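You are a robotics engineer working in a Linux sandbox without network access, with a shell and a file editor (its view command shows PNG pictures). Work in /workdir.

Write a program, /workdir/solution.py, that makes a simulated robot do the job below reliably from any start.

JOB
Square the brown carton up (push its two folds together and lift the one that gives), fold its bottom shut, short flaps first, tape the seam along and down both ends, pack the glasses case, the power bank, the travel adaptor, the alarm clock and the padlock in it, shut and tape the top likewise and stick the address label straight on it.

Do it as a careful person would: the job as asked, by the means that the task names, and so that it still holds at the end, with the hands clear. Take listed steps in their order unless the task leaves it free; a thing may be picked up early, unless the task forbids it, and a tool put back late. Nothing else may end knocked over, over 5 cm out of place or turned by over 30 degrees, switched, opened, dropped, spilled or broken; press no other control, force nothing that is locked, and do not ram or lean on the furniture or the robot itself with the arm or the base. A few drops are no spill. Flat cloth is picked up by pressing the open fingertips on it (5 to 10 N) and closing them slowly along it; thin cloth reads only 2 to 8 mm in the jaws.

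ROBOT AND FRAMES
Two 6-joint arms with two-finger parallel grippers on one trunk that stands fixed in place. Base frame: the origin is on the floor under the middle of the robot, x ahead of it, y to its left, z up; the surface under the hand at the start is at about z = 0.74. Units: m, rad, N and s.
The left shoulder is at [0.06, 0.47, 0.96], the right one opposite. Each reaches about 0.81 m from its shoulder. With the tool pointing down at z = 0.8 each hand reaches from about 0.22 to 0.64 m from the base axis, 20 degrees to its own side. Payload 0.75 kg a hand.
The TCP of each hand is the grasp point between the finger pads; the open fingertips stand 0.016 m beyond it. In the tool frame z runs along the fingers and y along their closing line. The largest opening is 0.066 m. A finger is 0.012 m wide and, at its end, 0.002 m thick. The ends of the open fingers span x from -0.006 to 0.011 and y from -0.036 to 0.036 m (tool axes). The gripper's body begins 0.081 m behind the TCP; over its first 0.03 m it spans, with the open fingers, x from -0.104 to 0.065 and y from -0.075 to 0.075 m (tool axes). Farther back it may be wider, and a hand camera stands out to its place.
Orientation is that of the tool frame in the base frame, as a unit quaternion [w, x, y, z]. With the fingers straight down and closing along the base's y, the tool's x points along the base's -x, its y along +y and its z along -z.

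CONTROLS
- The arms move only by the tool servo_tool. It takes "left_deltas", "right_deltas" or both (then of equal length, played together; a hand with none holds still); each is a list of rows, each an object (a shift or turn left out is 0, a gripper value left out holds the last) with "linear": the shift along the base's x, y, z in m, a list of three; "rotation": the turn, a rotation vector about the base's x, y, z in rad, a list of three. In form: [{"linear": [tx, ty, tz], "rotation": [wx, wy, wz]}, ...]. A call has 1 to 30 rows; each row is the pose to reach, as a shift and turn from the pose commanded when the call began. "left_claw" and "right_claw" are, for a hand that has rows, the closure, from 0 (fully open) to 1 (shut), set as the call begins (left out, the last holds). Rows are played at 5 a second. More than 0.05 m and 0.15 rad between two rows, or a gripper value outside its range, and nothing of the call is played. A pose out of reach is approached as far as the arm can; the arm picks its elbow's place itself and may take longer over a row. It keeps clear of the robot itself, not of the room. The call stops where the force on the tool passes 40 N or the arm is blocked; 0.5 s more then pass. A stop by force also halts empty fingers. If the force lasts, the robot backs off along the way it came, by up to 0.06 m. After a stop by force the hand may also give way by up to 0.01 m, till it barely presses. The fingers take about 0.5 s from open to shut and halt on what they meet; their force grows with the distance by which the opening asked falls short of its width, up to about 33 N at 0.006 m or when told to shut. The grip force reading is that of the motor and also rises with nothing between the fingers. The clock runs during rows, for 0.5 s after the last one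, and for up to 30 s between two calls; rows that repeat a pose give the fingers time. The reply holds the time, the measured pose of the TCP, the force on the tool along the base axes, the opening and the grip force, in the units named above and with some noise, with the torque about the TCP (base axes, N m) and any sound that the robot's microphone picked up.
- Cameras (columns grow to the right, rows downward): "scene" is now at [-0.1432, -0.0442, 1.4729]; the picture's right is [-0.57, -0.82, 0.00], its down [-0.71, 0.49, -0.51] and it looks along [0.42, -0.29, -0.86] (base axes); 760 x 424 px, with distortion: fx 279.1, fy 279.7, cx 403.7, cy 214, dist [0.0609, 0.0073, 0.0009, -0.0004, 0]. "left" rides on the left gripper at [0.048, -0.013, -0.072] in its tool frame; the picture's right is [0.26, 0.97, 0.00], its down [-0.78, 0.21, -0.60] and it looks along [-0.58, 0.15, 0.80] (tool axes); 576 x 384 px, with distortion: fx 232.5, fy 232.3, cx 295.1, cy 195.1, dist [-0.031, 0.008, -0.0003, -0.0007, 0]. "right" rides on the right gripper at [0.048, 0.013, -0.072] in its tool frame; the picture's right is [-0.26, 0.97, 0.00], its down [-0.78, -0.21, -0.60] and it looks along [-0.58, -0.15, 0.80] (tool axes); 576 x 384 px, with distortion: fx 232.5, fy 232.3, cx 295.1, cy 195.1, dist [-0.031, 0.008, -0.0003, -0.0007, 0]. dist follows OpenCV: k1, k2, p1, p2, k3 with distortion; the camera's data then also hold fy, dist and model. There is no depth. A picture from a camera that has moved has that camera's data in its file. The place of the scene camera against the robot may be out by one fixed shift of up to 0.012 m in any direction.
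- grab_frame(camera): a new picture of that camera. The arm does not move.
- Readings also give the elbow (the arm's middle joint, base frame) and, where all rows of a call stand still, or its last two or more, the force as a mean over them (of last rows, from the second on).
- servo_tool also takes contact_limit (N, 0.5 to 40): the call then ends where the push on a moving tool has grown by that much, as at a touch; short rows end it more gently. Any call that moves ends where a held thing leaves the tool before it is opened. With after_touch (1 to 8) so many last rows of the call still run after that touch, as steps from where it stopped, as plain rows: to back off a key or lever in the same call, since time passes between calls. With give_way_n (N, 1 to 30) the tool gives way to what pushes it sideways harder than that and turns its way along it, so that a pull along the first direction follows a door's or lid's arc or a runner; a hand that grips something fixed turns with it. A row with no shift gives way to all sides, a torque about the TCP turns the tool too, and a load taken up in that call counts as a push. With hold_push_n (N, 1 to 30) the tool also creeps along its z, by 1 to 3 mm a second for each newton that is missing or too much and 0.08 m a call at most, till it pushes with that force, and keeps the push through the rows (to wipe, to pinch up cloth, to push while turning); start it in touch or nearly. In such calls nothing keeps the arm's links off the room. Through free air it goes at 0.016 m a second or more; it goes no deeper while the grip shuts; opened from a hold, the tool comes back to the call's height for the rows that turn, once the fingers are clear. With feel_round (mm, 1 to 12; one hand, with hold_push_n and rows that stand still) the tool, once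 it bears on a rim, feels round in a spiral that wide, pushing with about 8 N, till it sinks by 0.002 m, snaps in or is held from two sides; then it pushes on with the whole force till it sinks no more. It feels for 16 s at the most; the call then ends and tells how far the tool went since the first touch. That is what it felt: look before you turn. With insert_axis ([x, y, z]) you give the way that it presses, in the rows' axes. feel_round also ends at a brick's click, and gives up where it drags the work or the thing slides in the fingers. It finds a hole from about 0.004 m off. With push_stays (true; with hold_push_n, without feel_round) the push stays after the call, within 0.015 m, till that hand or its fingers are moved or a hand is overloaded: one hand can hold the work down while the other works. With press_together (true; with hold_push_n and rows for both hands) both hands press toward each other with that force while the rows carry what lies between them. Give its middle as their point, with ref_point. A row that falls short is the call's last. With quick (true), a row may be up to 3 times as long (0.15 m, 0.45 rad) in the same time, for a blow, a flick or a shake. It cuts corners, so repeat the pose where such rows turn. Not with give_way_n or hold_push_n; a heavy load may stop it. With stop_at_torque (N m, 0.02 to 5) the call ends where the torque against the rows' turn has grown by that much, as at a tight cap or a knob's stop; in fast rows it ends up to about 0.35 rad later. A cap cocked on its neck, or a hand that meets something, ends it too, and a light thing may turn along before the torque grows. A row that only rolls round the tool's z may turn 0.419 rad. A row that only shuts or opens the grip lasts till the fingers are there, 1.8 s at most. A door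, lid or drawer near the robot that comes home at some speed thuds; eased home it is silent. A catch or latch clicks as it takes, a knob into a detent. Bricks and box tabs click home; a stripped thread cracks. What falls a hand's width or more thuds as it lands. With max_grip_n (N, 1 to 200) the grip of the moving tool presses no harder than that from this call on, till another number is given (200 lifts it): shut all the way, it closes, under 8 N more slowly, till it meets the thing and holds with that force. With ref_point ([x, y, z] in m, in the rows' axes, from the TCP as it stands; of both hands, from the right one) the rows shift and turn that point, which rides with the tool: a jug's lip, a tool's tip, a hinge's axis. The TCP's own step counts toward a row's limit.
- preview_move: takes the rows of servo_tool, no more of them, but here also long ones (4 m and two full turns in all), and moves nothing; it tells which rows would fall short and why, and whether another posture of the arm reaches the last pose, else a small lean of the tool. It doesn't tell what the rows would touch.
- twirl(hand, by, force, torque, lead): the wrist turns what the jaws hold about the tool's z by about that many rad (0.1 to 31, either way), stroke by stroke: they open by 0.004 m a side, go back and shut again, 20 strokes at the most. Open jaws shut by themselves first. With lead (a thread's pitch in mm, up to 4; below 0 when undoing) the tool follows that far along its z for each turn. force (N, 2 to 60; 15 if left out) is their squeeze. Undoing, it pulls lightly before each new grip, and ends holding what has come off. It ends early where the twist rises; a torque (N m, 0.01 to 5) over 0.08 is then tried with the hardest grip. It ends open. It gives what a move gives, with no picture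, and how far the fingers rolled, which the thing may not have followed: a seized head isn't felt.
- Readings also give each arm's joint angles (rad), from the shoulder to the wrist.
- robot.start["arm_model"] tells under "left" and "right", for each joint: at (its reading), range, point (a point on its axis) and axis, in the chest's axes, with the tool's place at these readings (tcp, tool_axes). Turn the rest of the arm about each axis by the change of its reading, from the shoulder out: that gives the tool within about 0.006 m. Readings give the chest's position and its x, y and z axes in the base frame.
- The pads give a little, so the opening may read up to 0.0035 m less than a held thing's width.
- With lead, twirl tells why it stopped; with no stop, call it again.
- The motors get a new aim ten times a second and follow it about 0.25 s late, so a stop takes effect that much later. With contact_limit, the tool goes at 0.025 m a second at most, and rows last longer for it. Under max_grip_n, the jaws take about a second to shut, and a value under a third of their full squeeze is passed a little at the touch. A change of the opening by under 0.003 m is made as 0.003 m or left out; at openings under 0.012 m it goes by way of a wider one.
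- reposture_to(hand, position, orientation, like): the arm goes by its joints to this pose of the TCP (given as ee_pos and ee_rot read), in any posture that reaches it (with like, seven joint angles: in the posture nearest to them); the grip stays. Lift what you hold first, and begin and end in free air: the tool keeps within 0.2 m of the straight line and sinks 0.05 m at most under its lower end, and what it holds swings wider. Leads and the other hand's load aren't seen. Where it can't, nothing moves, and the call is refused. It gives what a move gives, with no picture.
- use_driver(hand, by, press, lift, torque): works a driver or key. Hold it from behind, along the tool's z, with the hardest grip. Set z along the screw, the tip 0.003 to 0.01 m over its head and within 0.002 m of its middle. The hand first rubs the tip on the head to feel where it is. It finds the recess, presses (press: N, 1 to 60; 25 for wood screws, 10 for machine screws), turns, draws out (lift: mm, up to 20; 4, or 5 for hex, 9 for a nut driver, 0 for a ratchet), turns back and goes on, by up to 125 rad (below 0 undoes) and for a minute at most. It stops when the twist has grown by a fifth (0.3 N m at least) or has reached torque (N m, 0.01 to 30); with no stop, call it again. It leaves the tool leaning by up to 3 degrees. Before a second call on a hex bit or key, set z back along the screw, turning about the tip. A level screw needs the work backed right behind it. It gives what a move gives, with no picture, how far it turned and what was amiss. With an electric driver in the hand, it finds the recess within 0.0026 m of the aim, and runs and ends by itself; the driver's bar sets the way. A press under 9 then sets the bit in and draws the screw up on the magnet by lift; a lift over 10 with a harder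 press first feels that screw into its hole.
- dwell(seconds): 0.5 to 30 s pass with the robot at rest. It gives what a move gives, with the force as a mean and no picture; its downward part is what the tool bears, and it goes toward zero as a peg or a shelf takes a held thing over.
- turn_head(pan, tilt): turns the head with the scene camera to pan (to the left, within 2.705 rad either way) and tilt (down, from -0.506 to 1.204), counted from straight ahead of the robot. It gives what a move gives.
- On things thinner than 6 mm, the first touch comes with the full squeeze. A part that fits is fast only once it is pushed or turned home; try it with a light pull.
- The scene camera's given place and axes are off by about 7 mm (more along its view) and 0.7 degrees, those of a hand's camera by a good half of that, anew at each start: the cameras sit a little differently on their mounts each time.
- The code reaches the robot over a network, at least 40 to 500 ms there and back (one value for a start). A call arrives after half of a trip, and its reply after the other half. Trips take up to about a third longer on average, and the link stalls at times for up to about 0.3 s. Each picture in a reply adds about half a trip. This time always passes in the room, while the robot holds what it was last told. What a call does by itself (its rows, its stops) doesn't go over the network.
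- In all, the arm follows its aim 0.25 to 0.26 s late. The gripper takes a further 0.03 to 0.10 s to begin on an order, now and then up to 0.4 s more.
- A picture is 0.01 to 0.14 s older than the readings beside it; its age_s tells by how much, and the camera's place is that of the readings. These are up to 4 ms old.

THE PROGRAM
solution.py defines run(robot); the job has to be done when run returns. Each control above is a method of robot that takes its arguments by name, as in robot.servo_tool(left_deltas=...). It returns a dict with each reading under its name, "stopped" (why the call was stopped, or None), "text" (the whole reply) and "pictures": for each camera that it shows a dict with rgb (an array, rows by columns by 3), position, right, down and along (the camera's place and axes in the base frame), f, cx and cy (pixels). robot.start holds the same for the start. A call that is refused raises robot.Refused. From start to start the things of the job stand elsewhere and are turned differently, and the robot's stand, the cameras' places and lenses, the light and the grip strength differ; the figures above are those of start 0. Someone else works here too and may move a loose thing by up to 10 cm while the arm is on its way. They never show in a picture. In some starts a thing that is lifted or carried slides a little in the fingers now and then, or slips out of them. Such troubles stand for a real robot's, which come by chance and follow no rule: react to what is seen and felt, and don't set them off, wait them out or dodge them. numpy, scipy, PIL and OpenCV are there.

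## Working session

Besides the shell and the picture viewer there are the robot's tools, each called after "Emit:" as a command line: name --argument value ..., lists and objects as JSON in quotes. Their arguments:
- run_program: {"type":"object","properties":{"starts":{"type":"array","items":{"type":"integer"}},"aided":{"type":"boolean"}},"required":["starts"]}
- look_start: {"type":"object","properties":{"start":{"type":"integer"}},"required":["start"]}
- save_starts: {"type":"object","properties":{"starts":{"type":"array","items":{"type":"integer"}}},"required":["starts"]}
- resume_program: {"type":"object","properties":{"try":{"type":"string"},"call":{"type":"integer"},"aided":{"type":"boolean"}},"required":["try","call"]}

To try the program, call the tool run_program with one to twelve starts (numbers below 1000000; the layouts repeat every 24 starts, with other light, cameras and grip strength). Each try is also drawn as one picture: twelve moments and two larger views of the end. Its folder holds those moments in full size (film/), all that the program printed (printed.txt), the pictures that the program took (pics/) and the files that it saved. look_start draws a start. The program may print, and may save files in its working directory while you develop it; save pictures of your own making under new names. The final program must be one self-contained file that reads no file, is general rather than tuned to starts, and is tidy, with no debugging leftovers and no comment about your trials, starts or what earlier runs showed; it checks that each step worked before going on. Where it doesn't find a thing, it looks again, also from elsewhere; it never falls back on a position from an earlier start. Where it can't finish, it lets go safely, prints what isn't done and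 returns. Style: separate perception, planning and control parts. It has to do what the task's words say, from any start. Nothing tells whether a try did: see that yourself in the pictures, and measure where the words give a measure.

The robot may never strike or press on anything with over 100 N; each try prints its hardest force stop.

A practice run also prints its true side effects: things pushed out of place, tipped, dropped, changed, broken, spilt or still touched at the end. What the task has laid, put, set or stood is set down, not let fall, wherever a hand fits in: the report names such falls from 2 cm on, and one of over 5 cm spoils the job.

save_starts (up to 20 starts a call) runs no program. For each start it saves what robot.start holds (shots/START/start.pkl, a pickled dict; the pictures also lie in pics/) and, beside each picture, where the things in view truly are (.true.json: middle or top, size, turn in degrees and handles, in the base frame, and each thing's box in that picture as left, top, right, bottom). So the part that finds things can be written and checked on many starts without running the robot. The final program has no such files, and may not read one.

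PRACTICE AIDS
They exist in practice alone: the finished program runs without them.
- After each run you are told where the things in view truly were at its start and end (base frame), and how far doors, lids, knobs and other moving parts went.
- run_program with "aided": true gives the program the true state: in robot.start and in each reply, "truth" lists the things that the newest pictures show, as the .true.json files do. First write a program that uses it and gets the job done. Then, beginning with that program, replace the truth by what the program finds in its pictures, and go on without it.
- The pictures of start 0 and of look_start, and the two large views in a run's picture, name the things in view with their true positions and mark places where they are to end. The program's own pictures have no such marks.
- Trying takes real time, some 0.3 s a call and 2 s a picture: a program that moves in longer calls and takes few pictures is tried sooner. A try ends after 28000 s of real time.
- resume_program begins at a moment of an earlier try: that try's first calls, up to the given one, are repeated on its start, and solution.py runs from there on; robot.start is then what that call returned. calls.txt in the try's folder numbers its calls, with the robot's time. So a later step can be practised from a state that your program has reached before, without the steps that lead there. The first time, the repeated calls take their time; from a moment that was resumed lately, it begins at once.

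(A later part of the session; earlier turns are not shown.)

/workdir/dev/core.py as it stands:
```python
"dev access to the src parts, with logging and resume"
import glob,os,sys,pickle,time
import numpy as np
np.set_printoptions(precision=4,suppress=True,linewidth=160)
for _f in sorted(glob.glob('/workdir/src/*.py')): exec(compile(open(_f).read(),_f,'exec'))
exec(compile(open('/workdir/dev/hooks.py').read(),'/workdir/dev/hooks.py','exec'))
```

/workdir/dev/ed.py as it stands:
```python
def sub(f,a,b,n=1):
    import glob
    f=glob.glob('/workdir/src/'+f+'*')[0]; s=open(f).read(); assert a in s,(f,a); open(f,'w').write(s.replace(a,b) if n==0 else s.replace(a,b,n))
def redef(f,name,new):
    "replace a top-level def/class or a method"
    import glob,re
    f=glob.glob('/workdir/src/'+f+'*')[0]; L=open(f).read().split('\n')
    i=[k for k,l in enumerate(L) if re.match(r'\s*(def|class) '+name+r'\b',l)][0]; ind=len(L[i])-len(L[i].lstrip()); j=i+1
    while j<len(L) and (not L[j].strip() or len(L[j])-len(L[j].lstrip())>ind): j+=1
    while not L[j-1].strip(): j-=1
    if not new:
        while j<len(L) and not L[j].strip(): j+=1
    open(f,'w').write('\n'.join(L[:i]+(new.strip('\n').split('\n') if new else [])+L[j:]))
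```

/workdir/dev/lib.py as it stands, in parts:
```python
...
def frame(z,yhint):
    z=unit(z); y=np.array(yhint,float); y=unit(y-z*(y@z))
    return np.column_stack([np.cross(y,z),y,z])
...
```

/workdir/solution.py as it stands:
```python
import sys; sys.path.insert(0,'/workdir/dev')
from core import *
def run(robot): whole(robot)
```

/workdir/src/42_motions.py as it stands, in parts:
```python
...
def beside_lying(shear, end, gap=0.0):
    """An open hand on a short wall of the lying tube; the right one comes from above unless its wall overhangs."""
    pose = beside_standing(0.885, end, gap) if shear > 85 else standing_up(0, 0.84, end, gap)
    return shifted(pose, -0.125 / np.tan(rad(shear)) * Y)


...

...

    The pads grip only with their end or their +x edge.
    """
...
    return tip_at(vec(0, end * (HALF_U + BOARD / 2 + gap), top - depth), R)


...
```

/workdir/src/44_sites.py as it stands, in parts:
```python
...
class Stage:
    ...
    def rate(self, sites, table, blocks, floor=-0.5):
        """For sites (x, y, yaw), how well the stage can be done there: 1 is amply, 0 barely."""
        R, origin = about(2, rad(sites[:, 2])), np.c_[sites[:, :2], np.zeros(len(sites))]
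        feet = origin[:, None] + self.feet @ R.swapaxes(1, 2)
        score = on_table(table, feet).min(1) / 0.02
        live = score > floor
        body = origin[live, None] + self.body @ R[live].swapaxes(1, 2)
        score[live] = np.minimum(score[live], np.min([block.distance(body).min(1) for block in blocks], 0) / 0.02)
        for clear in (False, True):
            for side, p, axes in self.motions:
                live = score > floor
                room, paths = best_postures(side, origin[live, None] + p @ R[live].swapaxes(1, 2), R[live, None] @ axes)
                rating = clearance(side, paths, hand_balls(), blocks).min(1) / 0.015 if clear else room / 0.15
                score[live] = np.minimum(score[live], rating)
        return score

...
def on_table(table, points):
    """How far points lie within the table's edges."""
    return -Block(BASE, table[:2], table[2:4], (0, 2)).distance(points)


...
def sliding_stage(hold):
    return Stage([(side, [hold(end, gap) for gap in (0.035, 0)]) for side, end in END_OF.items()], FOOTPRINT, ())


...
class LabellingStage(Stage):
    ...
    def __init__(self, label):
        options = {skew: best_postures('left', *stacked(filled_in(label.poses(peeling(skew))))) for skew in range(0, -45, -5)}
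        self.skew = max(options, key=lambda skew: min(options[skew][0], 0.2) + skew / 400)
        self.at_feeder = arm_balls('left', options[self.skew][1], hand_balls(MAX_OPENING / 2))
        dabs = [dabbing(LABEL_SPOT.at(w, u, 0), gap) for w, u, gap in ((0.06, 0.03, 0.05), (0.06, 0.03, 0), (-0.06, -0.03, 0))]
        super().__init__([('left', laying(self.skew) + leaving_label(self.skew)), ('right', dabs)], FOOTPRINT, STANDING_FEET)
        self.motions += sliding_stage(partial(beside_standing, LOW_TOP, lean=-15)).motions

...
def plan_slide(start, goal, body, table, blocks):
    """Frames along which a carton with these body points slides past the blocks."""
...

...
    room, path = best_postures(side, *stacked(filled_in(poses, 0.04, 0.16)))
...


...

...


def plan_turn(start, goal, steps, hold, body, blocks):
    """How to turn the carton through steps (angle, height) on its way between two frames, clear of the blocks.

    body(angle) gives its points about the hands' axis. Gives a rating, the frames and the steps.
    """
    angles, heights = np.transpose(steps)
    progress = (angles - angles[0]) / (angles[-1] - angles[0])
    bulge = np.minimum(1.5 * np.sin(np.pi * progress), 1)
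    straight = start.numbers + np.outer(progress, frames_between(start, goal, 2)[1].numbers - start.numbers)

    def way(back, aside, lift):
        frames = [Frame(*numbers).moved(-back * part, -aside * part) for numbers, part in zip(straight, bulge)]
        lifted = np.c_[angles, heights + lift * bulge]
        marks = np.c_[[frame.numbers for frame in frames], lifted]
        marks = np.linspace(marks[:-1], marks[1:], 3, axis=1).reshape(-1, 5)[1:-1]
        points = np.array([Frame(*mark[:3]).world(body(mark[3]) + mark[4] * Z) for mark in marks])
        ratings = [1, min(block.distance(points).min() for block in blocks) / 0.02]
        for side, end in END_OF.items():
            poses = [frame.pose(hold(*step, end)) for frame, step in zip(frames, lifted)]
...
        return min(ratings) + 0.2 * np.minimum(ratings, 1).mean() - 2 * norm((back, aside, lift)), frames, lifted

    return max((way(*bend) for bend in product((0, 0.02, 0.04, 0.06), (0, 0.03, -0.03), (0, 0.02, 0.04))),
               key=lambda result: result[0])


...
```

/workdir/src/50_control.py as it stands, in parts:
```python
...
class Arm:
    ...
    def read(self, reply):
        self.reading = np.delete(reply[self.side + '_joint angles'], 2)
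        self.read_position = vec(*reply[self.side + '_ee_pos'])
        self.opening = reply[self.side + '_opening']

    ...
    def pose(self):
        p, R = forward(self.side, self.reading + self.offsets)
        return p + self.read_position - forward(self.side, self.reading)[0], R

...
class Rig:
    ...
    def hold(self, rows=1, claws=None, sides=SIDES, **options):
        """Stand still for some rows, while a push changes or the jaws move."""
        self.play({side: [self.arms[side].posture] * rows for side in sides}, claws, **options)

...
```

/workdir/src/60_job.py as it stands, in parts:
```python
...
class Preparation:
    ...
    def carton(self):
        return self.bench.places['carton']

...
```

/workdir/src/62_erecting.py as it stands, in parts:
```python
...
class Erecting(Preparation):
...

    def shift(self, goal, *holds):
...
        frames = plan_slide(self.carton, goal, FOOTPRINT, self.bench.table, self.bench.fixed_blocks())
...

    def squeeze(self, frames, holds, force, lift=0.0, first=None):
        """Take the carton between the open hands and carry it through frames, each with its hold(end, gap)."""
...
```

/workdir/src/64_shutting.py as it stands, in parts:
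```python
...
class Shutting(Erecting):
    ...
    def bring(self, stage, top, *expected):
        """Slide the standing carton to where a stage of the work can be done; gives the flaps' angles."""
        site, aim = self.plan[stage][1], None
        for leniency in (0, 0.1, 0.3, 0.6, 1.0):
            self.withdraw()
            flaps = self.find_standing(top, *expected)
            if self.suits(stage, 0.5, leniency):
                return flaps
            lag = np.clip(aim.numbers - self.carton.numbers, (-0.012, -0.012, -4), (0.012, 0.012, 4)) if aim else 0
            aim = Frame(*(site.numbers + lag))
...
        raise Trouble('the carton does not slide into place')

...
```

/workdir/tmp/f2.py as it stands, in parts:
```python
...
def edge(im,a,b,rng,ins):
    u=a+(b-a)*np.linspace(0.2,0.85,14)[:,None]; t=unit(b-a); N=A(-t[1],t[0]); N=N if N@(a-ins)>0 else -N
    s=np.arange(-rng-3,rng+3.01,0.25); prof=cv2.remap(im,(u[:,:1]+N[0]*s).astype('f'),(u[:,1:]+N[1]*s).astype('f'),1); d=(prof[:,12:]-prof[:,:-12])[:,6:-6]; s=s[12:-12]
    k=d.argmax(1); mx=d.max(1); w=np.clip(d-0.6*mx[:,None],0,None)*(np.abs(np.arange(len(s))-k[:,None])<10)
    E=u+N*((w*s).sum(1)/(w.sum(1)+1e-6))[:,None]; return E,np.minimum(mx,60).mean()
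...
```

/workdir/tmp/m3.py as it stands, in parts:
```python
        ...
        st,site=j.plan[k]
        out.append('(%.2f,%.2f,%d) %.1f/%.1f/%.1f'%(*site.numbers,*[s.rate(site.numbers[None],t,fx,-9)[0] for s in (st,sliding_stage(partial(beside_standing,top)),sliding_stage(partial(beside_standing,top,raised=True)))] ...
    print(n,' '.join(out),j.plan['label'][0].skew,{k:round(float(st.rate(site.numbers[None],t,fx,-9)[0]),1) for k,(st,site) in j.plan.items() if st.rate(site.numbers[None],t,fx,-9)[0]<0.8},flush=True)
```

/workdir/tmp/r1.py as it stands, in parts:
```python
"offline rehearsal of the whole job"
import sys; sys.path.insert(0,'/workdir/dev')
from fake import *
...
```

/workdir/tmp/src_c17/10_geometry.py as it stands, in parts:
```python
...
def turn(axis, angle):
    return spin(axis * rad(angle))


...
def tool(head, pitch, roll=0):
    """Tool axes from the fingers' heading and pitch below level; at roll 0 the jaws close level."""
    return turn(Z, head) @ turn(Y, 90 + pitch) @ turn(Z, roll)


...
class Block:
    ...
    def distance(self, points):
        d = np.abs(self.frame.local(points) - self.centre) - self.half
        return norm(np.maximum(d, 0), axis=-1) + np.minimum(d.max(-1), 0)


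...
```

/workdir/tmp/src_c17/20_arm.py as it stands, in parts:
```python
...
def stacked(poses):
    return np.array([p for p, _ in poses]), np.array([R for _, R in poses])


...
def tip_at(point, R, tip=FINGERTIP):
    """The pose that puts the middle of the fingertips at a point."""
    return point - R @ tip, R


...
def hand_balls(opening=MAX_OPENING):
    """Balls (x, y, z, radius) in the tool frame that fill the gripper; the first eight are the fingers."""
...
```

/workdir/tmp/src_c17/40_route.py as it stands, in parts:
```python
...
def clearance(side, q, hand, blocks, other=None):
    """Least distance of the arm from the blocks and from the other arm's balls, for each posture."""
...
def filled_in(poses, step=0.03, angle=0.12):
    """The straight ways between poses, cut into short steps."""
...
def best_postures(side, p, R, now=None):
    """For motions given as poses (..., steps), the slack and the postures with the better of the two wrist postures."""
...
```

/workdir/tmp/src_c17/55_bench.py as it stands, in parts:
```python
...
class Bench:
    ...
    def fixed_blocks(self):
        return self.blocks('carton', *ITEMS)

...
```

```bash
cd /workdir && grep -n "raised" src/*.py | cut -c1-150; python3 - <<'E'
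import sys; sys.path.insert(0,'/workdir/dev')
from ed import *
redef('42','beside_standing','''def beside_standing(top, end, gap=0.0, lean=0):
    """An open hand on a short wall of the standing carton. The left one lies level, or comes from above with a lean.

    The pads grip only with their end or their +x edge.
    """
    lean = lean if end > 0 else -15
    depth, R = (0.025, turn(Y, lean) @ tool(-90 * end, 46, 180)) if lean else (0.02, tool(-90, 0))
    return tip_at(vec(0, end * (HALF_U + BOARD / 2 + gap), top - depth), R)
''')
sub('44','raised=True','lean=-15')
sub('64','''self.shift(aim, partial(beside_standing, top), partial(beside_standing, top, raised=True))''','''self.shift(aim, *(partial(beside_standing, top, lean=lean) for lean in (0, 15, -15)))''')
sub('44','''def plan_turn(start''','''def rate_motion(side, poses, blocks):
    """How well an arm reaches along poses, and how clear it keeps of the blocks: 1 is amply, 0 barely."""
    room, path = best_postures(side, *stacked(filled_in(poses, 0.04, 0.16)))
    return vec(room / 0.15, clearance(side, path, hand_balls(), blocks).min() / 0.015)


def choose_hold(holds, frames, blocks):
    """The first hold(end, gap) with which both arms have room to take the carton through frames, or else the best."""
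    def rating(hold):
        ways = {side: [frames[0].pose(hold(end, 0.035)), *(frame.pose(hold(end, 0)) for frame in frames),
                       frames[-1].pose(hold(end, 0.035))] for side, end in END_OF.items()}
        return sum(min(0.6, *rate_motion(side, way, blocks)) for side, way in ways.items())

    return max(holds, key=rating)


def plan_turn(start''')
sub('44','''            room, path = best_postures(side, *stacked(filled_in(poses, 0.04, 0.16)))
            ratings += [room / 0.15, clearance(side, path, hand_balls(), blocks).min() / 0.015 + 0.3]
''','''            ratings += list(rate_motion(side, poses, blocks) + (0, 0.3))
''')
redef('62','shift','''    def shift(self, goal, *holds):
        """Slide the carton to a frame between the open hands, with one of these hold(end, gap)."""
        frames = plan_slide(self.carton, goal, FOOTPRINT, self.bench.table, self.bench.fixed_blocks())
        self.squeeze(frames, [choose_hold(holds, frames, self.bench.fixed_blocks())] * len(frames), 7)
''')
sub('44','''for side, end in END_OF.items()], FOOTPRINT[:0], ())''','''for side, end in END_OF.items()], FOOTPRINT, ())''')
sub('44','''block.distance(body).min(1, initial=1) for block''','''block.distance(body).min(1) for block''')
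sub('44','''on_table(table, feet).min(1, initial=1) / 0.02''','''on_table(table, feet).min(1) / 0.02''')
E
dev/build dev >/dev/null; python3 tmp/r1.py 18 3 > tmp/o1.txt 2>&1 & python3 tmp/r1.py 12 1 > tmp/o2.txt 2>&1; wait; cat tmp/o1.txt tmp/o2.txt | cut -c1-400; dev/build; wc solution.py; python3 -c "import ast;ast.parse(open('/workdir/solution.py').read())"; python3 -m pyflakes solution.py 2>&1 | head
```

```text
src/42_motions.py:78:def beside_standing(top, end, gap=0.0, raised=False):
src/42_motions.py:79:    """An open hand on a short wall of the standing carton; the left one lies level unless it is raised.
src/42_motions.py:83:    depth, R = (0.025, turn(Y, -15) @ tool(-90 * end, 46, 180)) if raised or end < 0 else (0.02, tool(-90, 0))
src/44_sites.py:113:        self.motions += sliding_stage(partial(beside_standing, LOW_TOP, raised=True)).motions
src/64_shutting.py:27:            self.shift(aim, partial(beside_standing, top), partial(beside_standing, top, raised=True))

== 18 {} case:l90/0>(0.42,0.22) bank:r75/0>(0.38,-0.74) adap:r90/0>(0.36,-0.66) cloc:r105/0>(0.50,-0.76) PUSH padl ease -3.5 ('right', array([-0.1 , -0.03,  0.  ])) padl:r90/12>(0.42,-0.82) | case:l90/0>(0.36,0.02) cpu 42
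== 3 {} bank:l90/0>(0.44,0.10) case:r75/0>(0.44,-0.90) adap:r60/0>(0.48,0.00) cloc:r90/0>(0.40,-0.08) cloc:l120/0>(0.40,0.18) | bank:l90/0>(0.38,0.00) adap:l120/0>(0.44,-0.04) cloc:l90/0>(0.36,0.02) padl:l45/0>(0.46,-0.06) cpu 48
== 12 {} case:r75/0>(0.40,-0.90) adap:r90/0>(0.34,-0.74) bank:r60/0>(0.46,0.04) | bank:l60/0>(0.40,-0.02) cloc:l45/-12>(0.44,-0.04) padl:l90/0>(0.36,0.02) cpu 30
== 1 {} case:l90/0>(0.44,0.08) cloc:r90/0>(0.26,-0.72) bank:r90/0>(0.28,-0.92) adap:r90/0>(0.26,-0.80) padl:r60/-12>(0.26,0.06) | case:l90/0>(0.36,0.02) cpu 43
  2900  17653 144609 solution.py
python3.13: No module named pyflakes
```

Emit:
run_program --starts '[27]'

```text
start 27: the program ran to its end; ended at 941 s after 499 calls; force stops 0; side effects: none; picture: runs/119_start27/film.png
truly, at the start (base frame, m): glasses case middle [0.442, -0.014, 0.757], turned 3.0 degrees; brown carton inside top [0.403, -0.376, 0.841], turned -90.0 degrees; power bank middle [0.384, 0.083, 0.751], turned -179.0 degrees; travel adaptor middle [0.417, -0.104, 0.759], turned 49.0 degrees; alarm clock middle [0.505, -0.119, 0.752], turned -79.0 degrees; padlock middle [0.603, 0.049, 0.749], turned -107.0 degrees; address label middle [0.624, -0.125, 0.815], turned -98.0 degrees; folded teal t-shirt middle [0.519, 0.655, 0.771], turned -89.0 degrees; folded teal t-shirt middle [0.511, 0.646, 0.75], turned -91.0 degrees; brown carton left wall middle [0.445, -0.349, 0.749], turned to 2.0 degrees (shut 90.0, open 0.0); brown carton left bottom flap middle [0.351, -0.349, 0.749], turned to 0.0 degrees (shut 90.0, open 0.0); brown carton front bottom flap middle [0.347, -0.376, 0.742], turned to 0.0 degrees (shut 90.0, open 0.0); brown carton left top flap middle [0.539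, -0.349, 0.749], turned to 0.0 degrees (shut 90.0, open 0.0); brown carton front top flap middle [0.542, -0.377, 0.742], turned to 0.0 degrees (shut 90.0, open 0.0); brown carton back wall middle [0.445, -0.571, 0.752], turned to 178.0 degrees (shut 90.0, open 0.0); brown carton back bottom flap middle [0.347, -0.571, 0.752], turned to 0.0 degrees (shut 90.0, open 0.0)
truly, at the end (base frame, m): brown carton middle [0.322, -0.311, 0.886], turned -60.0 degrees; glasses case middle [0.433, -0.904, 0.757], turned 0.0 degrees; brown carton inside top [0.408, -0.262, 0.929], turned -60.0 degrees; power bank middle [0.477, 0.118, 0.751], turned 180.0 degrees; travel adaptor middle [0.622, 0.13, 0.759], turned 58.0 degrees; alarm clock middle [0.467, 0.035, 0.752], turned -59.0 degrees; padlock middle [0.666, 0.153, 0.749], turned -122.0 degrees; address label middle [0.624, -0.125, 0.815], turned -98.0 degrees; brown carton front bottom flap middle [0.364, -0.287, 0.934], turned to 90.2 degrees (shut 90.0, open 0.0)
truly, parts that move: brown carton left wall turns from 90 (shut) to 0 (open) degrees: 2 at the start, 2 to 135 on the way, 90 at the end; brown carton left bottom flap turns from 90 (shut) to 0 (open) degrees: 0 at the start, 0 to 107 on the way, 90 at the end; brown carton front bottom flap turns from 90 (shut) to 0 (open) degrees: 0 at the start, -0.5 to 90.3 on the way, 90.2 at the end; brown carton left top flap turns from 90 (shut) to 0 (open) degrees: 0 at the start, 0 to 0 on the way, 0 at the end; brown carton front top flap turns from 90 (shut) to 0 (open) degrees: 0 at the start, -1.8 to 3.4 on the way, 1.4 at the end; brown carton back wall turns from 90 (shut) to 0 (open) degrees: 178 at the start, 45 to 178 on the way, 90 at the end; brown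 carton back bottom flap turns from 90 (shut) to 0 (open) degrees: 0 at the start, 0 to 90.2 on the way, 90.2 at the end; brown carton back top flap turns from 90 (shut) to 0 (open) degrees: 0 at the start, -1.1 to 3 on the way, -1.1 at the end
slide_flat: the flat carton is not to be seen
slide_flat: the flat carton is not to be seen
slide_flat: the flat carton is not to be seen
tape_shut: stopped in row 18 (right hand): the held thing left the tool; the commanded pose is now the measured one
return_gun: the right arm does not reach
return_gun: the right arm does not reach
return_gun: the gun is not to be seen
return_gun: the right arm does not reach
return_gun: the right arm does not reach
Not done: check the tape gun, turn the carton over, pack the items, fold the top, tape the top, stick the label on, put the tape gun back
```

View /workdir/runs/119_start27/film.png

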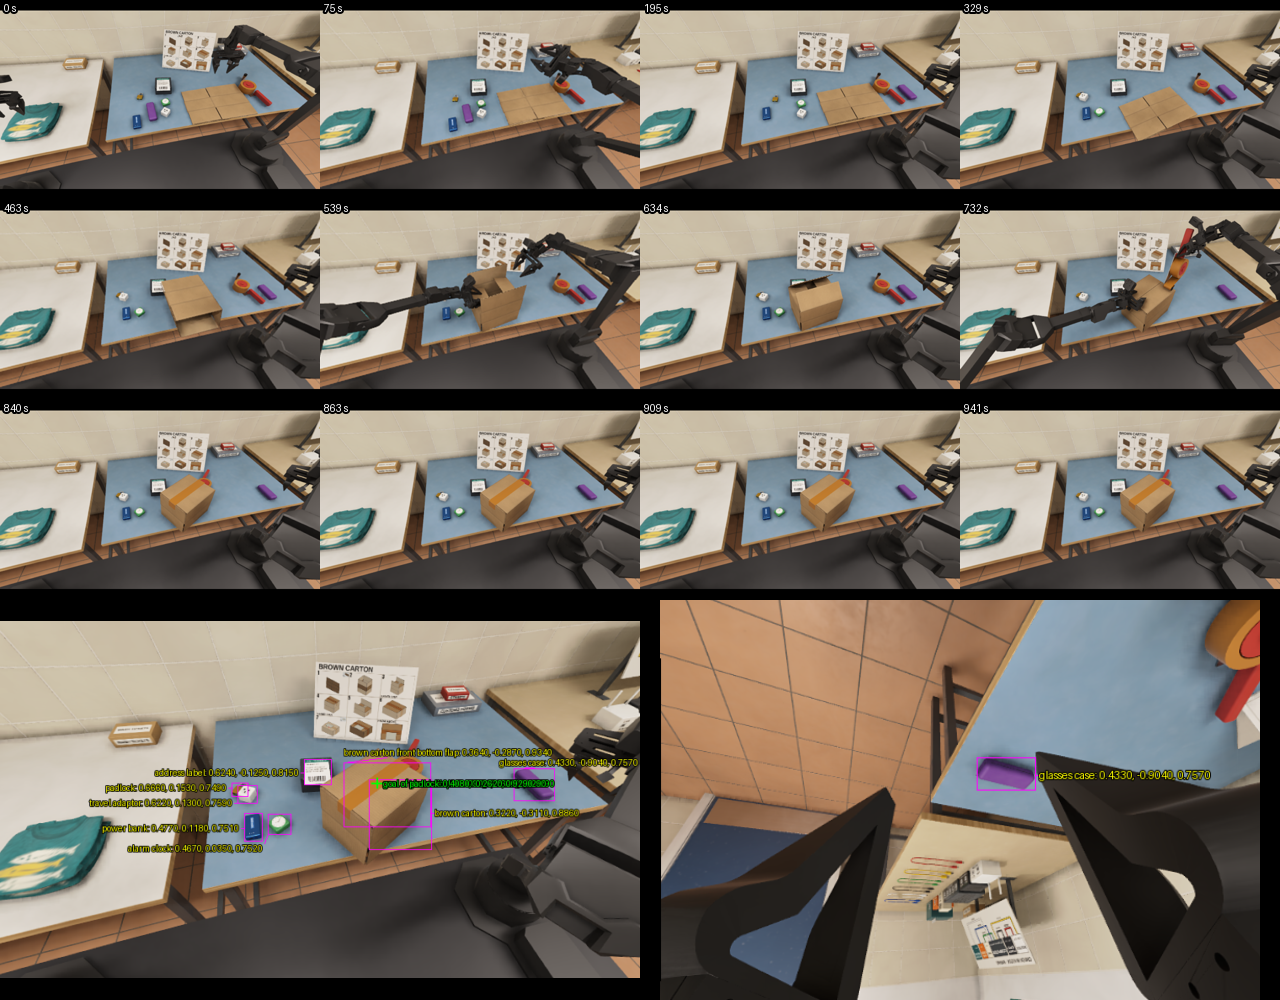

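```bash
cd /workdir && ls runs/119_start27/ runs/119_start27/pics | tail -40 | tr '\n' ' '; grep -n "def plan_swing" -A32 src/46_moving_items.py; grep -n "def find_gun" -A32 src/34_finding.py; grep -n "GUN\|gun" src/25_things.py
```

```text
384_scene.json 384_scene.png 448_scene.json 448_scene.png 449_scene.json 449_scene.png 450_right.json 450_right.png 452_right.json 452_right.png 456_scene.json 456_scene.png 457_scene.json 457_scene.png 469_scene.json 469_scene.png 470_scene.json 470_scene.png 482_scene.json 482_scene.png 483_right.json 483_right.png 485_right.json 485_right.png 487_left.json 487_left.png 489_left.json 489_left.png 491_right.json 491_right.png 493_right.json 493_right.png 506_scene.json 506_scene.png 507_scene.json 507_scene.png 519_scene.json 519_scene.png 520_scene.json 520_scene.png 109:def plan_swing(now, goal, gap):
110-    """Two postures between which the upright right hand turns the gun to a goal's heading, just over the table."""
111-    _, R = stacked([forward('right', now), goal])
112-    across = R[..., 1] * (1, 1, 0) / norm(R[:, :2, 1], axis=1, keepdims=True)
113-    if across[0] @ across[1] > cos(50):
114-        return []
115-    points = level_grid((0.3, 0.53), (-0.88, -0.5), (TABLE_Z + 0.205), 0.025).reshape(-1, 1, 3)
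116-    pairs = inverse('right', points, np.stack([np.cross(Z, across), across, [-Z, -Z]], -1))
117-    ends = np.where(pairs[..., 0, 4:5] > 0, pairs[..., 0, :], pairs[..., 1, :])
118-    free = gap(np.linspace(ends[:, 0], ends[:, 1], 15)).min(0)
119-    merit = np.minimum(np.minimum(joint_room(ends) / 0.1, free / 0.02), 1) - norm(points[:, 0, :2] - (0.42, -0.68), axis=1)
120-    return ends[merit.argmax()] if merit.max() > 0 else []
121-
122-
123-# ======================================================================== planning: where to look from
124-
125-JOINT_WEIGHTS = vec(1, 2, 2, 1, 1, 0.4)
126-
127-
128-def viewing_postures(view, target, facing, distances, blocks, slant=57):
129-    """Postures in which the hand camera that took this view sees a point of a surface that faces this way."""
130-    p0, R0 = forward(view.side, view.reading)
131-    eye, ray = R0.T @ (view.told[0] - p0), R0.T @ view.told[1] @ unit(vec(0, -0.15, 1))
132-    limits = np.c_[(-180, 5, -180, distances[0]), (180, 100, 180, distances[1])]
133-    head, pitch, roll, distance = np.random.default_rng(1).uniform(*limits.T, (6000, 4)).T
134-    R = about(2, rad(head)) @ about(1, rad(90 + pitch)) @ about(2, rad(roll))
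135-    p = target - (R @ ray) * distance[:, None] - R @ eye
136-    keep = (p[:, 2] > 0.89) & (p[:, 2] < 1.1) & (p[:, 0] > 0.25) & (R @ ray @ facing < -cos(slant))
137-    q = inverse(view.side, p[keep], R[keep]).reshape(-1, 6)
138-    q = q[(slack(q[:, None]) > 0.2) & (clearance(view.side, q, hand_balls(), blocks) > 0.04)]
139-    if not len(q):
140-        raise Trouble(f'the {view.side} camera gets no good view')
141-    return q[np.argsort(norm((q - view.reading) * JOINT_WEIGHTS, axis=1))]
110:def find_gun(view, area):
111-    """The frame of the tape gun that lies on its side, or None."""
112-    found, colour = [(None, 0.33)], either(is_red_or_orange, is_tape)
113-    for points in patches(view, is_red_or_orange, GUN_Z + 0.01, area, closing=0.03)[:2]:
114-        centre = points.mean(0)
115-        axis = np.linalg.svd(points - centre, full_matrices=False)[2][0]
116-        for way in (axis, -axis):
117-            guess = Frame(*centre[:2], heading(way) - 10).moved(w=-0.005)
118-            reach = max(pixels_for(view, 0.015, centre), 8)
119-            found.append(place([view], [solid + GUN_Z * Z for solid in gun_solids()], guess, colour,
120-                               reaches=(reach, reach / 2, 3, 2)))
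121-    return max(found, key=lambda result: result[1])[0]
122-
123-
124-def find_roller(view, roller, axes):
125-    """Where the roller of the held gun is, given about where it should be and the gun's axes; or None."""
126-    def shape(values):
127-        return [roller + values[:3] + (solid - ROLLER) @ (axes @ spin(values[3:])).T for solid in tape_solids()]
128-
129-    values, share = fit([view], shape, np.zeros(6), (0.008,) * 3 + (0.02, 0.05, 0.02), is_tape_or_its_rim, (8, 6, 4, 3, 2))
130-    return roller + values[:3] if share > 0.25 else None
131-
132-
133-def find_seam(view, frame, top):
134-    """The frame of the shut carton, set onto the dark line between its long flaps and its right edge; or None."""
135-    frames = [frame.moved(w, 0, yaw) for w in np.arange(-0.02, 0.02, 0.001) for yaw in np.arange(-4, 4.1, 0.4)]
136-    strip = level_grid((-0.006, 0.007), (-0.115, 0.04), top, 0.006)
137-    light = view.colours(view.project(np.array([f.world(strip) for f in frames])))[2]
138-    darkness = np.clip(np.minimum(light[:, 0], light[:, 2]) - light[:, 1], -0.05, 0.3).mean(1)
139-    if darkness.max() < 0.04:
140-        return None
141-    seam = frames[darkness.argmax()]
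142-    face = brick((-HALF_W, HALF_W), (-HALF_U, HALF_U), (top - BOARD, top))
20:GUN_Z = 0.769                                  # the gun's middle plane while it lies on its side
21:GUN_MASS, GUN_CENTRE = 0.37, vec(0.03, 0, 0)
75:def gun_solids():
76:    """The gun's handle and roll. Its x runs from handle to roll, its z along the roll's axis."""
81:    """The tape on the gun: the roll, the free span, and the turn round the roller."""
83:    return [gun_solids()[1], span, drum(*ROLLER[:2], ROLLER_RADIUS, (-0.024, 0.024))]
86:def gun_blocks(frame):
87:    return {'gun': Block(frame, (-0.02, 0.157), (-0.062, 0.066), (0, 0.797)),
88:            'gun handle': Block(frame, (-0.152, 0), (-0.03, -0.004), (0, 0.788))}
```

```bash
cd /workdir && for f in $(ls -d runs/1[01][0-9]_* runs/9[0-9]_* 2>/dev/null); do [ -f $f/log.txt ] && grep -H -A2 ">> .*held thing left" $f/log.txt | grep -v '^--' | awk -v f=$f 'BEGIN{printf ""} />>/{match($0,/>> [0-9]+ stopped in row [0-9]+ \([a-z]+/); s=substr($0,RSTART,RLENGTH)} /WHERE/{sub(/.*Stopped/,""); print f, s, $0}' | cut -c1-170; done; sed -n 15,30p src/25_things.py; sed -n 60,90p src/25_things.py; sed -n 440,452p runs/119_start27/calls.txt | tr '\n' ';'
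```

```text
runs/115_start1 >> 335 stopped in row 10 (right  attempt:19 tape_shut:142 set_down:156 travel:222 play:151
runs/115_start2 >> 58 stopped in row 4 (right  attempt:19 clear_next:209 <genexpr>:209 put_aside:219 carry:169 take:145 move:171 play:151
runs/115_start2 >> 392 stopped in row 17 (right  attempt:19 tape_shut:142 set_down:156 travel:222 play:151
runs/115_start3 >> 451 stopped in row 4 (left  attempt:19 pack_next:70 hand_across:52 carry:169 take:145 move:171 play:151
runs/115_start6 >> 445 stopped in row 4 (right  attempt:19 pack_next:70 stow:42 take:145 move:171 play:151
runs/118_start12 >> 93 stopped in row 1 (right  attempt:20 clear_next:241 <genexpr>:241 put_aside:250 carry:199 set_down:46 set_down:183 travel:220 play:155
runs/118_start18 >> 286 stopped in row 8 (right  attempt:20 tape_shut:145 sight:64 swing_gun:41 travel:220 play:155
ITEMS = {'glasses case': Item(0.14, 0.052, 0.034, 0.008), 'power bank': Item(0.092, 0.048, 0.022, 0.005),
         'travel adaptor': Item(0.048, 0.048, 0.038, 0.004), 'alarm clock': Item(0.056, 0.054, 0.025, 0.004),
         'padlock': Item(0.037, 0.038, 0.018, 0.002)}
SHACKLE = 0.027                                # how far it stands out of the padlock's body, along W

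GUN_Z = 0.769                                  # the gun's middle plane while it lies on its side
GUN_MASS, GUN_CENTRE = 0.37, vec(0.03, 0, 0)
ROLLER, ROLLER_RADIUS = vec(0.143, -0.048, 0), 0.012
LABEL_Z, LABEL_LENGTH, LABEL_WIDTH = 0.815, 0.13, 0.092


def tube(shear, upper=(0, 0, 0, 0), lower=(0, 0, 0, 0)):
    """The carton's walls and flaps, with the tube's axis along z and the long walls along y.

    shear is the angle of the short walls (90 is square). The flaps' angles (0 is open, 90 shut, None left out)
    come in the order near, left, far, right.

def open_carton_block(frame):
    return Block(frame, (-0.105, 0.105), (-0.132, 0.132), (0, LOW_TOP + FLAP + 0.005))


def item_solid(name):
    length, width, height, rounding = ITEMS[name]
    return brick((-length / 2, length / 2), (-width / 2, width / 2), (TABLE_Z, TABLE_Z + height), rounding)


def item_block(name, frame):
    length, width, height, _ = ITEMS[name]
    return Block(frame, (-length / 2, length / 2 + SHACKLE * (name == 'padlock')), (-width / 2, width / 2), (0, TABLE_Z + height))


def gun_solids():
    """The gun's handle and roll. Its x runs from handle to roll, its z along the roll's axis."""
    return [brick((-0.15, -0.025), (-0.028, -0.006), (-0.017, 0.017), 0.005), drum(0.04, 0.011, 0.055, (-0.024, 0.0245))]


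def tape_solids():
    """The tape on the gun: the roll, the free span, and the turn round the roller."""
    span = np.array([(x, y + d, z) for x, y in ((0.0872, 0.035), (0.1323, -0.0534)) for d in (0, 0.001) for z in (-0.024, 0.024)])
    return [gun_solids()[1], span, drum(*ROLLER[:2], ROLLER_RADIUS, (-0.024, 0.024))]


def gun_blocks(frame):
    return {'gun': Block(frame, (-0.02, 0.157), (-0.062, 0.066), (0, 0.797)),
            'gun handle': Block(frame, (-0.152, 0), (-0.03, -0.004), (0, 0.788))}


440 873.7 s reposture_to;441 874.5 s servo_tool;442 875.2 s servo_tool;443 875.3 s grab_frame;444 875.5 s grab_frame;445 877.9 s servo_tool;446 878.0 s grab_frame;447 880.4 s servo_tool;448 880.5 s grab_frame;449 887.0 s servo_tool;450 887.1 s grab_frame;451 893.6 s servo_tool;452 893.7 s grab_frame;
```

```bash
cd /workdir && cat src/30_camera.py && sed -n 1,109p src/34_finding.py
```

```text
# ======================================================================== perception: pictures

class View:
    """A picture, and the true place of the camera that took it."""

    def __init__(self, picture, arm=None):
        self.rgb = picture['rgb'].astype(np.float32)
        self.focal, self.centre = vec(picture['f'], picture['fy']), vec(picture['cx'], picture['cy'])
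        self.dist = vec(*picture['dist'])
        self.told = vec(*picture['position']), np.array([picture['right'], picture['down'], picture['along']]).T
        self.position, self.axes = self.told
        self.side, self.reading = (arm.side, arm.reading) if arm else (None, None)
        self.table_colour = None       # how this camera renders the table top

    def correct(self, mount, offsets=None):
        """Place the camera, given its turn and shift on its mount and the arm's joint offsets."""
        position, axes = self.told
        if self.side is None:
            self.position, self.axes = position + mount[3:], spin(mount[:3]) @ axes
        else:
            (p0, R0), (p, R) = forward(self.side, self.reading), forward(self.side, self.reading + offsets)
            self.position = p + R @ (R0.T @ (position - p0) + mount[3:])
            self.axes, self.hand = R @ spin(mount[:3]) @ R0.T @ axes, (p, R)
        return self

    def project(self, points):
        local = (points - self.position) @ self.axes
        x, y = np.moveaxis(np.clip(local[..., :2] / np.maximum(local[..., 2:], 1e-3), -2, 2), -1, 0)
        k1, k2, p1, p2, k3 = self.dist
        r = x * x + y * y
        gain = 1 + r * (k1 + r * (k2 + r * k3))
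        return self.centre + self.focal * np.stack([x * gain + 2 * p1 * x * y + p2 * (r + 2 * x * x),
                                                    y * gain + 2 * p2 * x * y + p1 * (r + 2 * y * y)], -1)

    def rays(self, pixels):
        flat = cv2.undistortPoints(((pixels - self.centre) / self.focal).reshape(-1, 1, 2), np.eye(3), self.dist)
        return flat.reshape(-1, 2) @ self.axes[:, :2].T + self.axes[:, 2]

    def on_level(self, pixels, z):
        """Where the rays through these pixels meet the level z."""
        rays = self.rays(pixels)
        return self.position + rays * ((z - self.position[2]) / np.minimum(rays[:, 2:], -1e-6))

    def inside(self, pixels, border=2):
        return ((pixels > border) & (pixels < vec(*self.rgb.shape[1::-1]) - 1 - border)).all(-1)

    def colours(self, pixels):
        """Colours relative to the table's, as red over green, blue over green and brightness (logarithms)."""
        r, g, b = np.moveaxis(np.log((sample(self.rgb, pixels) + 4) / (self.table_colour + 4)), -1, 0)
        return r - g, b - g, g

    def shows(self, colour, points):
        """Which of these points are in the picture and have this colour there."""
        pixels = self.project(points)
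        return self.inside(pixels) & colour(*self.colours(pixels))


def sample(image, pixels):
    """An image's values at any array of pixels."""
    flat = pixels.reshape(-1, 2).astype(np.float32)
    table = np.resize(flat, (len(flat) // 1024 + 1, 1024, 2))
    values = cv2.remap(image, table, None, cv2.INTER_LINEAR).reshape(-1, *image.shape[2:])[:len(flat)]
    return values.reshape(pixels.shape[:-1] + image.shape[2:])


def level_grid(x, y, z, step):
    return np.stack(np.meshgrid(np.arange(*x, step), np.arange(*y, step), z, indexing='ij'), -1)[:, :, 0]


def table_colour(views):
    """The colour of the table top, which is the bluest large area ahead of the robot."""
    colours = []
    for view in views:
        pixels = view.project(level_grid((0.3, 0.8), (-0.8, 0.3), TABLE_Z, 0.01))
        colours.append(sample(view.rgb, pixels[view.inside(pixels)]))
    colours = np.concatenate(colours)
    colours = colours[colours.min(1) > 75]
    blueness = np.log(colours[:, 2] / colours[:, 0])
    return np.median(colours[np.abs(blueness - np.percentile(blueness, 85)) < 0.05], 0)


def is_table(r, b, light):
    return (np.abs(r) < 0.09) & (b > -0.1) & (b < 0.15) & (light > -0.55)


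def is_board(r, b, light):
    return (r > 0.22) & (b < -0.28) & (b > -1.1) & (r < 0.16 - 0.7 * b) & (light > -1.5)


def is_dark(r, b, light):
    grey = (np.abs(r - 0.17) < 0.1) & (np.abs(b + 0.1) < 0.1)
    return grey & (light < -0.35) | (np.abs(r - 0.14) < 0.2) & (np.abs(b + 0.1) < 0.2) & (light < -0.8) | (light < -1.5)


def is_white(r, b, light):
    return (np.abs(r - 0.16) < 0.09) & (np.abs(b + 0.13) < 0.11) & (light > -0.12)


def is_white_or_shaded(r, b, light):
    return is_white(r, b, light + 0.45)


def is_purple(r, b, light):
    return (r > 0.3) & (b > 0.22)


def is_navy(r, b, light):
    return (r < -0.2) & (b > 0.13)


def is_navy_or_its_gloss(r, b, light):
    return is_navy(r, b, light) | (r < -0.1) & (b > -0.05) & (light > -0.05)


def is_green(r, b, light):
    return (r < -0.13) & (b < -0.25)


def is_pale_green(r, b, light):
    return (r < 0.12) & (b < -0.1) & (light > -0.1)


def is_brass(r, b, light):
    return (r > 0.15) & (r < 0.1 - 0.42 * b) & (b < -0.75)


def is_red_or_orange(r, b, light):
    return (r > 0.5) & (r > 0.25 - 0.35 * b) & (b < 0.1)


def is_tape(r, b, light):
    return (r > 0.42) & (b < -0.8)


def is_tape_or_its_rim(r, b, light):
    return (r > 0.4) & (b < -0.55) & (r - b > 1.15)


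def either(*colours):
    return lambda *values: np.any([colour(*values) for colour in colours], 0)


# ======================================================================== perception: fitting shapes

def entry_depth(solid, origin, rays):
    """How far along each ray a convex solid begins; inf where the ray misses it."""
    planes = ConvexHull(solid).equations
    slope = rays @ planes[:, :3].T
    depth = -(planes[:, :3] @ origin + planes[:, 3]) / np.where(slope == 0, 1e-12, slope)
    near, far = np.where(slope < 0, depth, 0).max(1), np.where(slope >= 0, depth, np.inf).min(1)
    return np.where(near < far, near, np.inf)


def in_sight(eye, points, blocks):
    """Which points are not behind one of the blocks."""
    depths = [entry_depth(block.corners, eye, points.reshape(-1, 3) - eye).reshape(points.shape[:-1]) for block in blocks]
    return np.min([np.full(points.shape[:-1], np.inf)] + depths, 0) > 1


class Outline:
    """Points on the visible contours of convex solids, each matched with an edge in a picture.

    The edge has the solids' colour on its inner side. One with the colour `cover` on its outer side is taken for
    something in front. Contours within the silhouette count only with `inner`.
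    """

    def __init__(self, view, solids, colour, reach, cover=is_dark, inner=False):
        self.view = view
        corners = np.concatenate(solids)
        self.ends, self.share, owner = self.spread(view, solids)
        points = self.points(corners)
        pixels = view.project(points)
        along = view.project(points + 1e-4 * (corners[self.ends[:, 1]] - corners[self.ends[:, 0]])) - pixels
        self.normals = along[:, ::-1] * (1, -1) / (norm(along, axis=1, keepdims=True) + 1e-12)
        keep = view.inside(pixels, 4) & ((points - view.position) @ view.axes[:, 2] > 0.03)
        within = np.zeros(len(points), bool)
        if len(solids) > 1 and len(points):
            rays, beside = points - view.position, view.rays(pixels + 2.5 * self.normals)
            for i, solid in enumerate(solids):
                keep &= (owner == i) | (entry_depth(solid, view.position, rays) > 1 - 0.002 / norm(rays, axis=1))
                within |= (owner != i) & np.isfinite(entry_depth(solid, view.position, beside))
        keep &= inner | ~within
        self.expected = keep.sum()
        offsets = self.search(pixels[keep], self.normals[keep], within[keep], colour, cover, reach)
        keep[keep] = np.isfinite(offsets)
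        self.ends, self.share, self.normals = self.ends[keep], self.share[keep], self.normals[keep]
        self.found = pixels[keep] + offsets[np.isfinite(offsets), None] * self.normals

    @staticmethod
    def spread(view, solids):
        """For points spread round each solid's contour: the corners they lie between, where, and the solid."""
        ends, share, owner, first = [], [], [], 0
        for number, solid in enumerate(solids):
            directions = np.r_[[ZERO], solid - view.position]
            hull = ConvexHull(directions)
            touching = (hull.simplices == 0).any(1)
            pairs = np.sort(hull.simplices[touching])[:, 1:] - 1
            directions = directions[1:] / norm(directions[1:], axis=1, keepdims=True)
            backward = (np.cross(*directions[pairs.T]) * hull.equations[touching, :3]).sum(1) > 0
            pairs[backward] = pairs[backward, ::-1]
            lengths = np.r_[0, np.cumsum(norm(directions[pairs[:, 0]] - directions[pairs[:, 1]], axis=1))]
            marks = np.linspace(0, lengths[-1], int(np.clip(lengths[-1] * view.focal[0] / 4, 0, 150)), endpoint=False)
            place = np.interp(marks + lengths[-1] / 400, lengths, np.arange(len(lengths)))
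            ends.append(first + pairs[place.astype(int)])
            share.append(place % 1)
            owner.append(np.full(len(place), number))
            first += len(solid)
        return np.concatenate(ends), np.concatenate(share), np.concatenate(owner)

    def search(self, pixels, normals, within, colour, cover, reach):
        """The offset along each normal of the likeliest edge; nan where there is none."""
        steps = np.arange(-reach - 3, reach + 3.1, 0.5)
        lines = pixels[:, None] + steps[:, None] * normals[:, None]
        tangents = normals[:, None, ::-1] * (1, -1)
        rgb = sum(sample(self.view.rgb, lines + k * tangents) for k in (-1, 0, 1)) / (3 * self.view.table_colour)
        change = rgb[:, 8:-4] - rgb[:, 4:-8]
        level = change.mean(-1, keepdims=True)
        strength = np.hypot(norm(change - level, axis=-1), level[..., 0] * np.where(within, 1, 0.3)[:, None])
        values = self.view.colours(lines)
        own, covered = colour(*values), cover(*values) | ~self.view.inside(lines, 0)
        fits = own[:, 1:-11] & ~covered[:, 12:] & ~covered[:, 11:-1] & (within[:, None] | ~own[:, 11:-1])
        before, here, after = strength[:, :-2], strength[:, 1:-1], strength[:, 2:]
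        peaks = fits[:, 1:-1] & (here > before) & (here >= after) & (here > 0.03)
        score = peaks * np.minimum(here, 0.25) / (1 + (steps[7:-7] / reach) ** 2 * 2)
        best = np.arange(len(score)), score.argmax(1)
        bend = np.minimum(before[best] - 2 * here[best] + after[best], -1e-9)
        return np.where(score[best] > 0, steps[7:-7][best[1]] + 0.25 * (before[best] - after[best]) / bend, np.nan)

    def points(self, corners):
        a, b = corners[self.ends[:, 0]], corners[self.ends[:, 1]]
        return a + self.share[:, None] * (b - a)

    def errors(self, corners):
        """How many pixels the solids with these corners lie from the matched edges."""
        return ((self.view.project(self.points(corners)) - self.found) * self.normals).sum(1)


def improve(errors, values, prior, spread, tolerance, rounds=4):
    """Robust Gauss-Newton steps on errors(values), with values drawn toward a prior of this spread."""
    for _ in range(rounds):
        now = errors(values)
        slopes = np.array([errors(values + 0.01 * step) - now for step in np.diag(spread)]).T / 0.01
        weights = 1 / (1 + (now / tolerance) ** 2) ** 2 / (1.5 * tolerance) ** 2
        matrix = slopes.T @ (weights[:, None] * slopes) + np.eye(len(values))
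        values = values - spread * np.linalg.solve(matrix, slopes.T @ (weights * now) + (values - prior) / spread)
    return values


def fit(views, shape, guess, spread, colour, reaches=(8, 5, 3, 2), **options):
    """Fit the solids shape(values) to the views; gives the values and the share of the contour that agrees."""
    values, spread = vec(*guess), vec(*spread)
    for reach in reaches:
        outlines = [Outline(view, shape(values), colour, reach, **options) for view in views]

        def errors(trial):
            corners = np.concatenate(shape(trial))
            return np.concatenate([outline.errors(corners) for outline in outlines])

        values = improve(errors, values, vec(*guess), spread, reach / 2, 3)
    return values, (np.abs(errors(values)) < 1.2).sum() / max(sum(outline.expected for outline in outlines), 1)


def coverage(view, solids):
    """How many more pixels show board than background within the solids' silhouette."""
    silhouette = np.zeros(view.rgb.shape[:2], np.uint8)
    for solid in solids:
        cv2.fillConvexPoly(silhouette, cv2.convexHull((16 * view.project(solid)).astype(np.int32)), 1, shift=4)
    values = view.colours(np.argwhere(silhouette)[:, ::-1])
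    return (is_board(*values) & ~is_tape(*values)).sum() - either(is_table, is_white)(*values).sum()


def slid_onto_board(view, shape, guess):
    """A guess (x, y, yaw, ...) for the solids shape(values), slid and turned for as long as they cover more board."""
    values = vec(*guess)
    steps = np.eye(3, len(guess)) * [[0.015], [0.015], [6]]
    for _ in range(20):
        values = max(values + np.r_[0 * steps[:1], steps, -steps], key=lambda trial: coverage(view, shape(trial)))
    return values
# ======================================================================== perception: finding things

# for each item: its colour, one that it shows at least in part, and one that it never shows
ITEM_LOOKS = {'glasses case': (is_purple, is_purple, is_green), 'power bank': (is_navy_or_its_gloss, is_navy, is_green),
              'travel adaptor': (is_white_or_shaded, is_white, is_green),
              'alarm clock': (either(is_green, is_white, is_pale_green), is_green, is_purple),
              'padlock': (either(is_brass, is_board), is_brass, is_red_or_orange)}


def morphed(mask, kind, width):
    """A mask with its gaps closed or its strips removed, up to a width in cells."""
    disc = cv2.getStructuringElement(cv2.MORPH_ELLIPSE, (int(width) | 1,) * 2)
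    return cv2.morphologyEx(mask.astype(np.uint8), kind, disc, borderType=cv2.BORDER_CONSTANT, borderValue=0) > 0


def patches(view, colour, z, area, step=0.003, closing=0.0, opening=0.006):
    """The patches of a colour on the level z, without gaps and strips up to a width; largest first, as points."""
    grid = level_grid(area[:2], area[2:], z, step)
    mask = morphed(morphed(view.shows(colour, grid), cv2.MORPH_CLOSE, closing / step), cv2.MORPH_OPEN, opening / step)
    _, labels, stats, _ = cv2.connectedComponentsWithStats(mask.astype(np.uint8), connectivity=4)
    return [grid[labels == 1 + i] for i in np.argsort(-stats[1:, cv2.CC_STAT_AREA])[:30]]


def rectangle(points):
    """The least rectangle round some points: a frame with W along its longer side, its length and its width."""
    centre, (a, b), angle = cv2.minAreaRect(points[:, :2].astype(np.float32))
    return Frame(*centre, angle + 90 * (b > a)), max(a, b), min(a, b)


def find_table(view):
    """The table's edges: least and most x, least and most y, and its turn."""
    parts = patches(view, is_table, TABLE_Z, (0.1, 1.4, -1.4, 0.8), 0.005)
    points = np.concatenate([part for part in parts if len(part) > 0.15 * len(parts[0])])
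    low, high = np.percentile(points, (0.3, 99.7), axis=0)
    return vec(low[0], high[0], low[1], high[1], 0)


def find_flat_carton(view, table):
    """The frame of the flat carton, or None."""
    area = table[0] + 0.012, 0.8, table[2] + 0.02, table[3] - 0.02
    for points in patches(view, is_board, TABLE_Z + 0.01, area, 0.004, 0.02, 0.16)[:2]:
        middle = rectangle(points)[0]
        guess = Frame(middle.x, middle.y, wrap(middle.yaw - 90, 180)).moved(u=INNER_W / 2)
        frame, share = place([view], lying_carton(BASE, 2), guess, is_board, (0.03, 0.03, 8), reaches=(12, 8, 4, 2))
        if share > 0.4:
            return frame
    return None


def place(views, solids, guess, colour, spread=(0.02, 0.02, 20), **options):
    """Fit solids that stand in a frame; gives the frame and the share of their contour that agrees."""
    values, share = fit(views, lambda v: [Frame(*v).world(solid) for solid in solids], (guess.x, guess.y, guess.yaw),
                        spread, colour, **options)
    return Frame(*values), share


def pixels_for(view, length, point):
    return length * view.focal[0] / norm(point - view.position)


def footprints(view, colour, area, height, step):
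    """A grid on the table, with 1 where a thing of this colour and height may stand, -1 where not, 0 if unseen."""
    grid = level_grid(area[:2], area[2:], TABLE_Z, step)
    pixels = view.project(grid + np.multiply.outer((0.15, 0.5, 0.85), height * Z)[:, None, None])
    values, inside = view.colours(pixels), view.inside(pixels)
    own = np.array([morphed(level, cv2.MORPH_CLOSE, 0.012 / step) for level in colour(*values) & inside])
    return grid, np.where((inside & ~own & ~is_dark(*values)).any(0), -1, own.mean(0) ** 0.5).astype(np.float32)


def find_item(view, name, area, cover=(), step=0.003):
    """The frame of an item within this area of the table, but not behind the blocks `cover`; or None."""
    item, (colour, telltale, rival) = ITEMS[name], ITEM_LOOKS[name]
    grid, own = footprints(view, colour, area, item.height, step)
    telling, rivalling = (view.shows(c, grid + 0.6 * item.height * Z).astype(np.float32) for c in (telltale, rival))
    telling[own == 0] = 0.5
    allowed = in_sight(view.position, grid + item.height * Z, cover)
    extent = step * (int(item.length / 2 / step) + 8.5)
    window = level_grid((step / 2 - extent, extent), (step / 2 - extent, extent), 0, step)
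    best = 0.35, None
    for yaw in range(0, 180 if item.length > 1.5 * item.width else 90, 10):
        beyond = (np.abs(Frame(0, 0, yaw).local(window)[..., :2]) - (item.length / 2, item.width / 2)).max(-1)
        inner, ring = (part / part.sum() for part in (beyond < 0, (beyond > 0.003) & (beyond < 0.012)))
        score = allowed * (cv2.filter2D(own, -1, inner - ring) / 2 + np.minimum(cv2.filter2D(own, -1, inner) - 0.3, 0)
                           + np.minimum(3 * cv2.filter2D(telling - 3 * rivalling, -1, inner) - 0.5, 0))
        if score.max() > best[0]:
            best = score.max(), Frame(*grid.reshape(-1, 3)[score.argmax(), :2], yaw)
    if best[1] is None:
        return None
    guess = toward_shackle(view, best[1]) if name == 'padlock' else best[1]
    reach = max(pixels_for(view, 0.015, guess.at(0, 0, TABLE_Z)), 4)
    return place([view], [item_solid(name)], guess, colour, (0.012, 0.012, 8), reaches=np.geomspace(reach, 2, 5))[0]


def shows_inside(view, name, carton):
    """Whether a view from above shows an item's colour in the open carton."""
    floor = carton.world(level_grid((-0.09, 0.09), (-0.115, 0.115), FLOOR + 0.02, 0.003))
    colour = is_white_or_shaded if name == 'travel adaptor' else ITEM_LOOKS[name][1]
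    return morphed(view.shows(colour, floor), cv2.MORPH_OPEN, 3).sum() > 30


def toward_shackle(view, body):
    """The padlock's frame, turned so that W points to the steel beside its body."""
    shackle = level_grid((0.027, 0.043), (-0.012, 0.013), TABLE_Z + 0.01, 0.003).reshape(-1, 3)
    frames = [body.moved(yaw=yaw) for yaw in range(0, 360, 5)]
    r, b, light = view.colours(view.project(np.array([frame.world(shackle) for frame in frames])))
    steel = np.where((r > 0.3) | (r < 0) | (np.abs(b + 0.15) > 0.25) | (light < -1.1), 0, r - b).mean(1)
    return frames[np.argmax(sum(np.roll(steel, shift) for shift in range(-2, 3)))]
```

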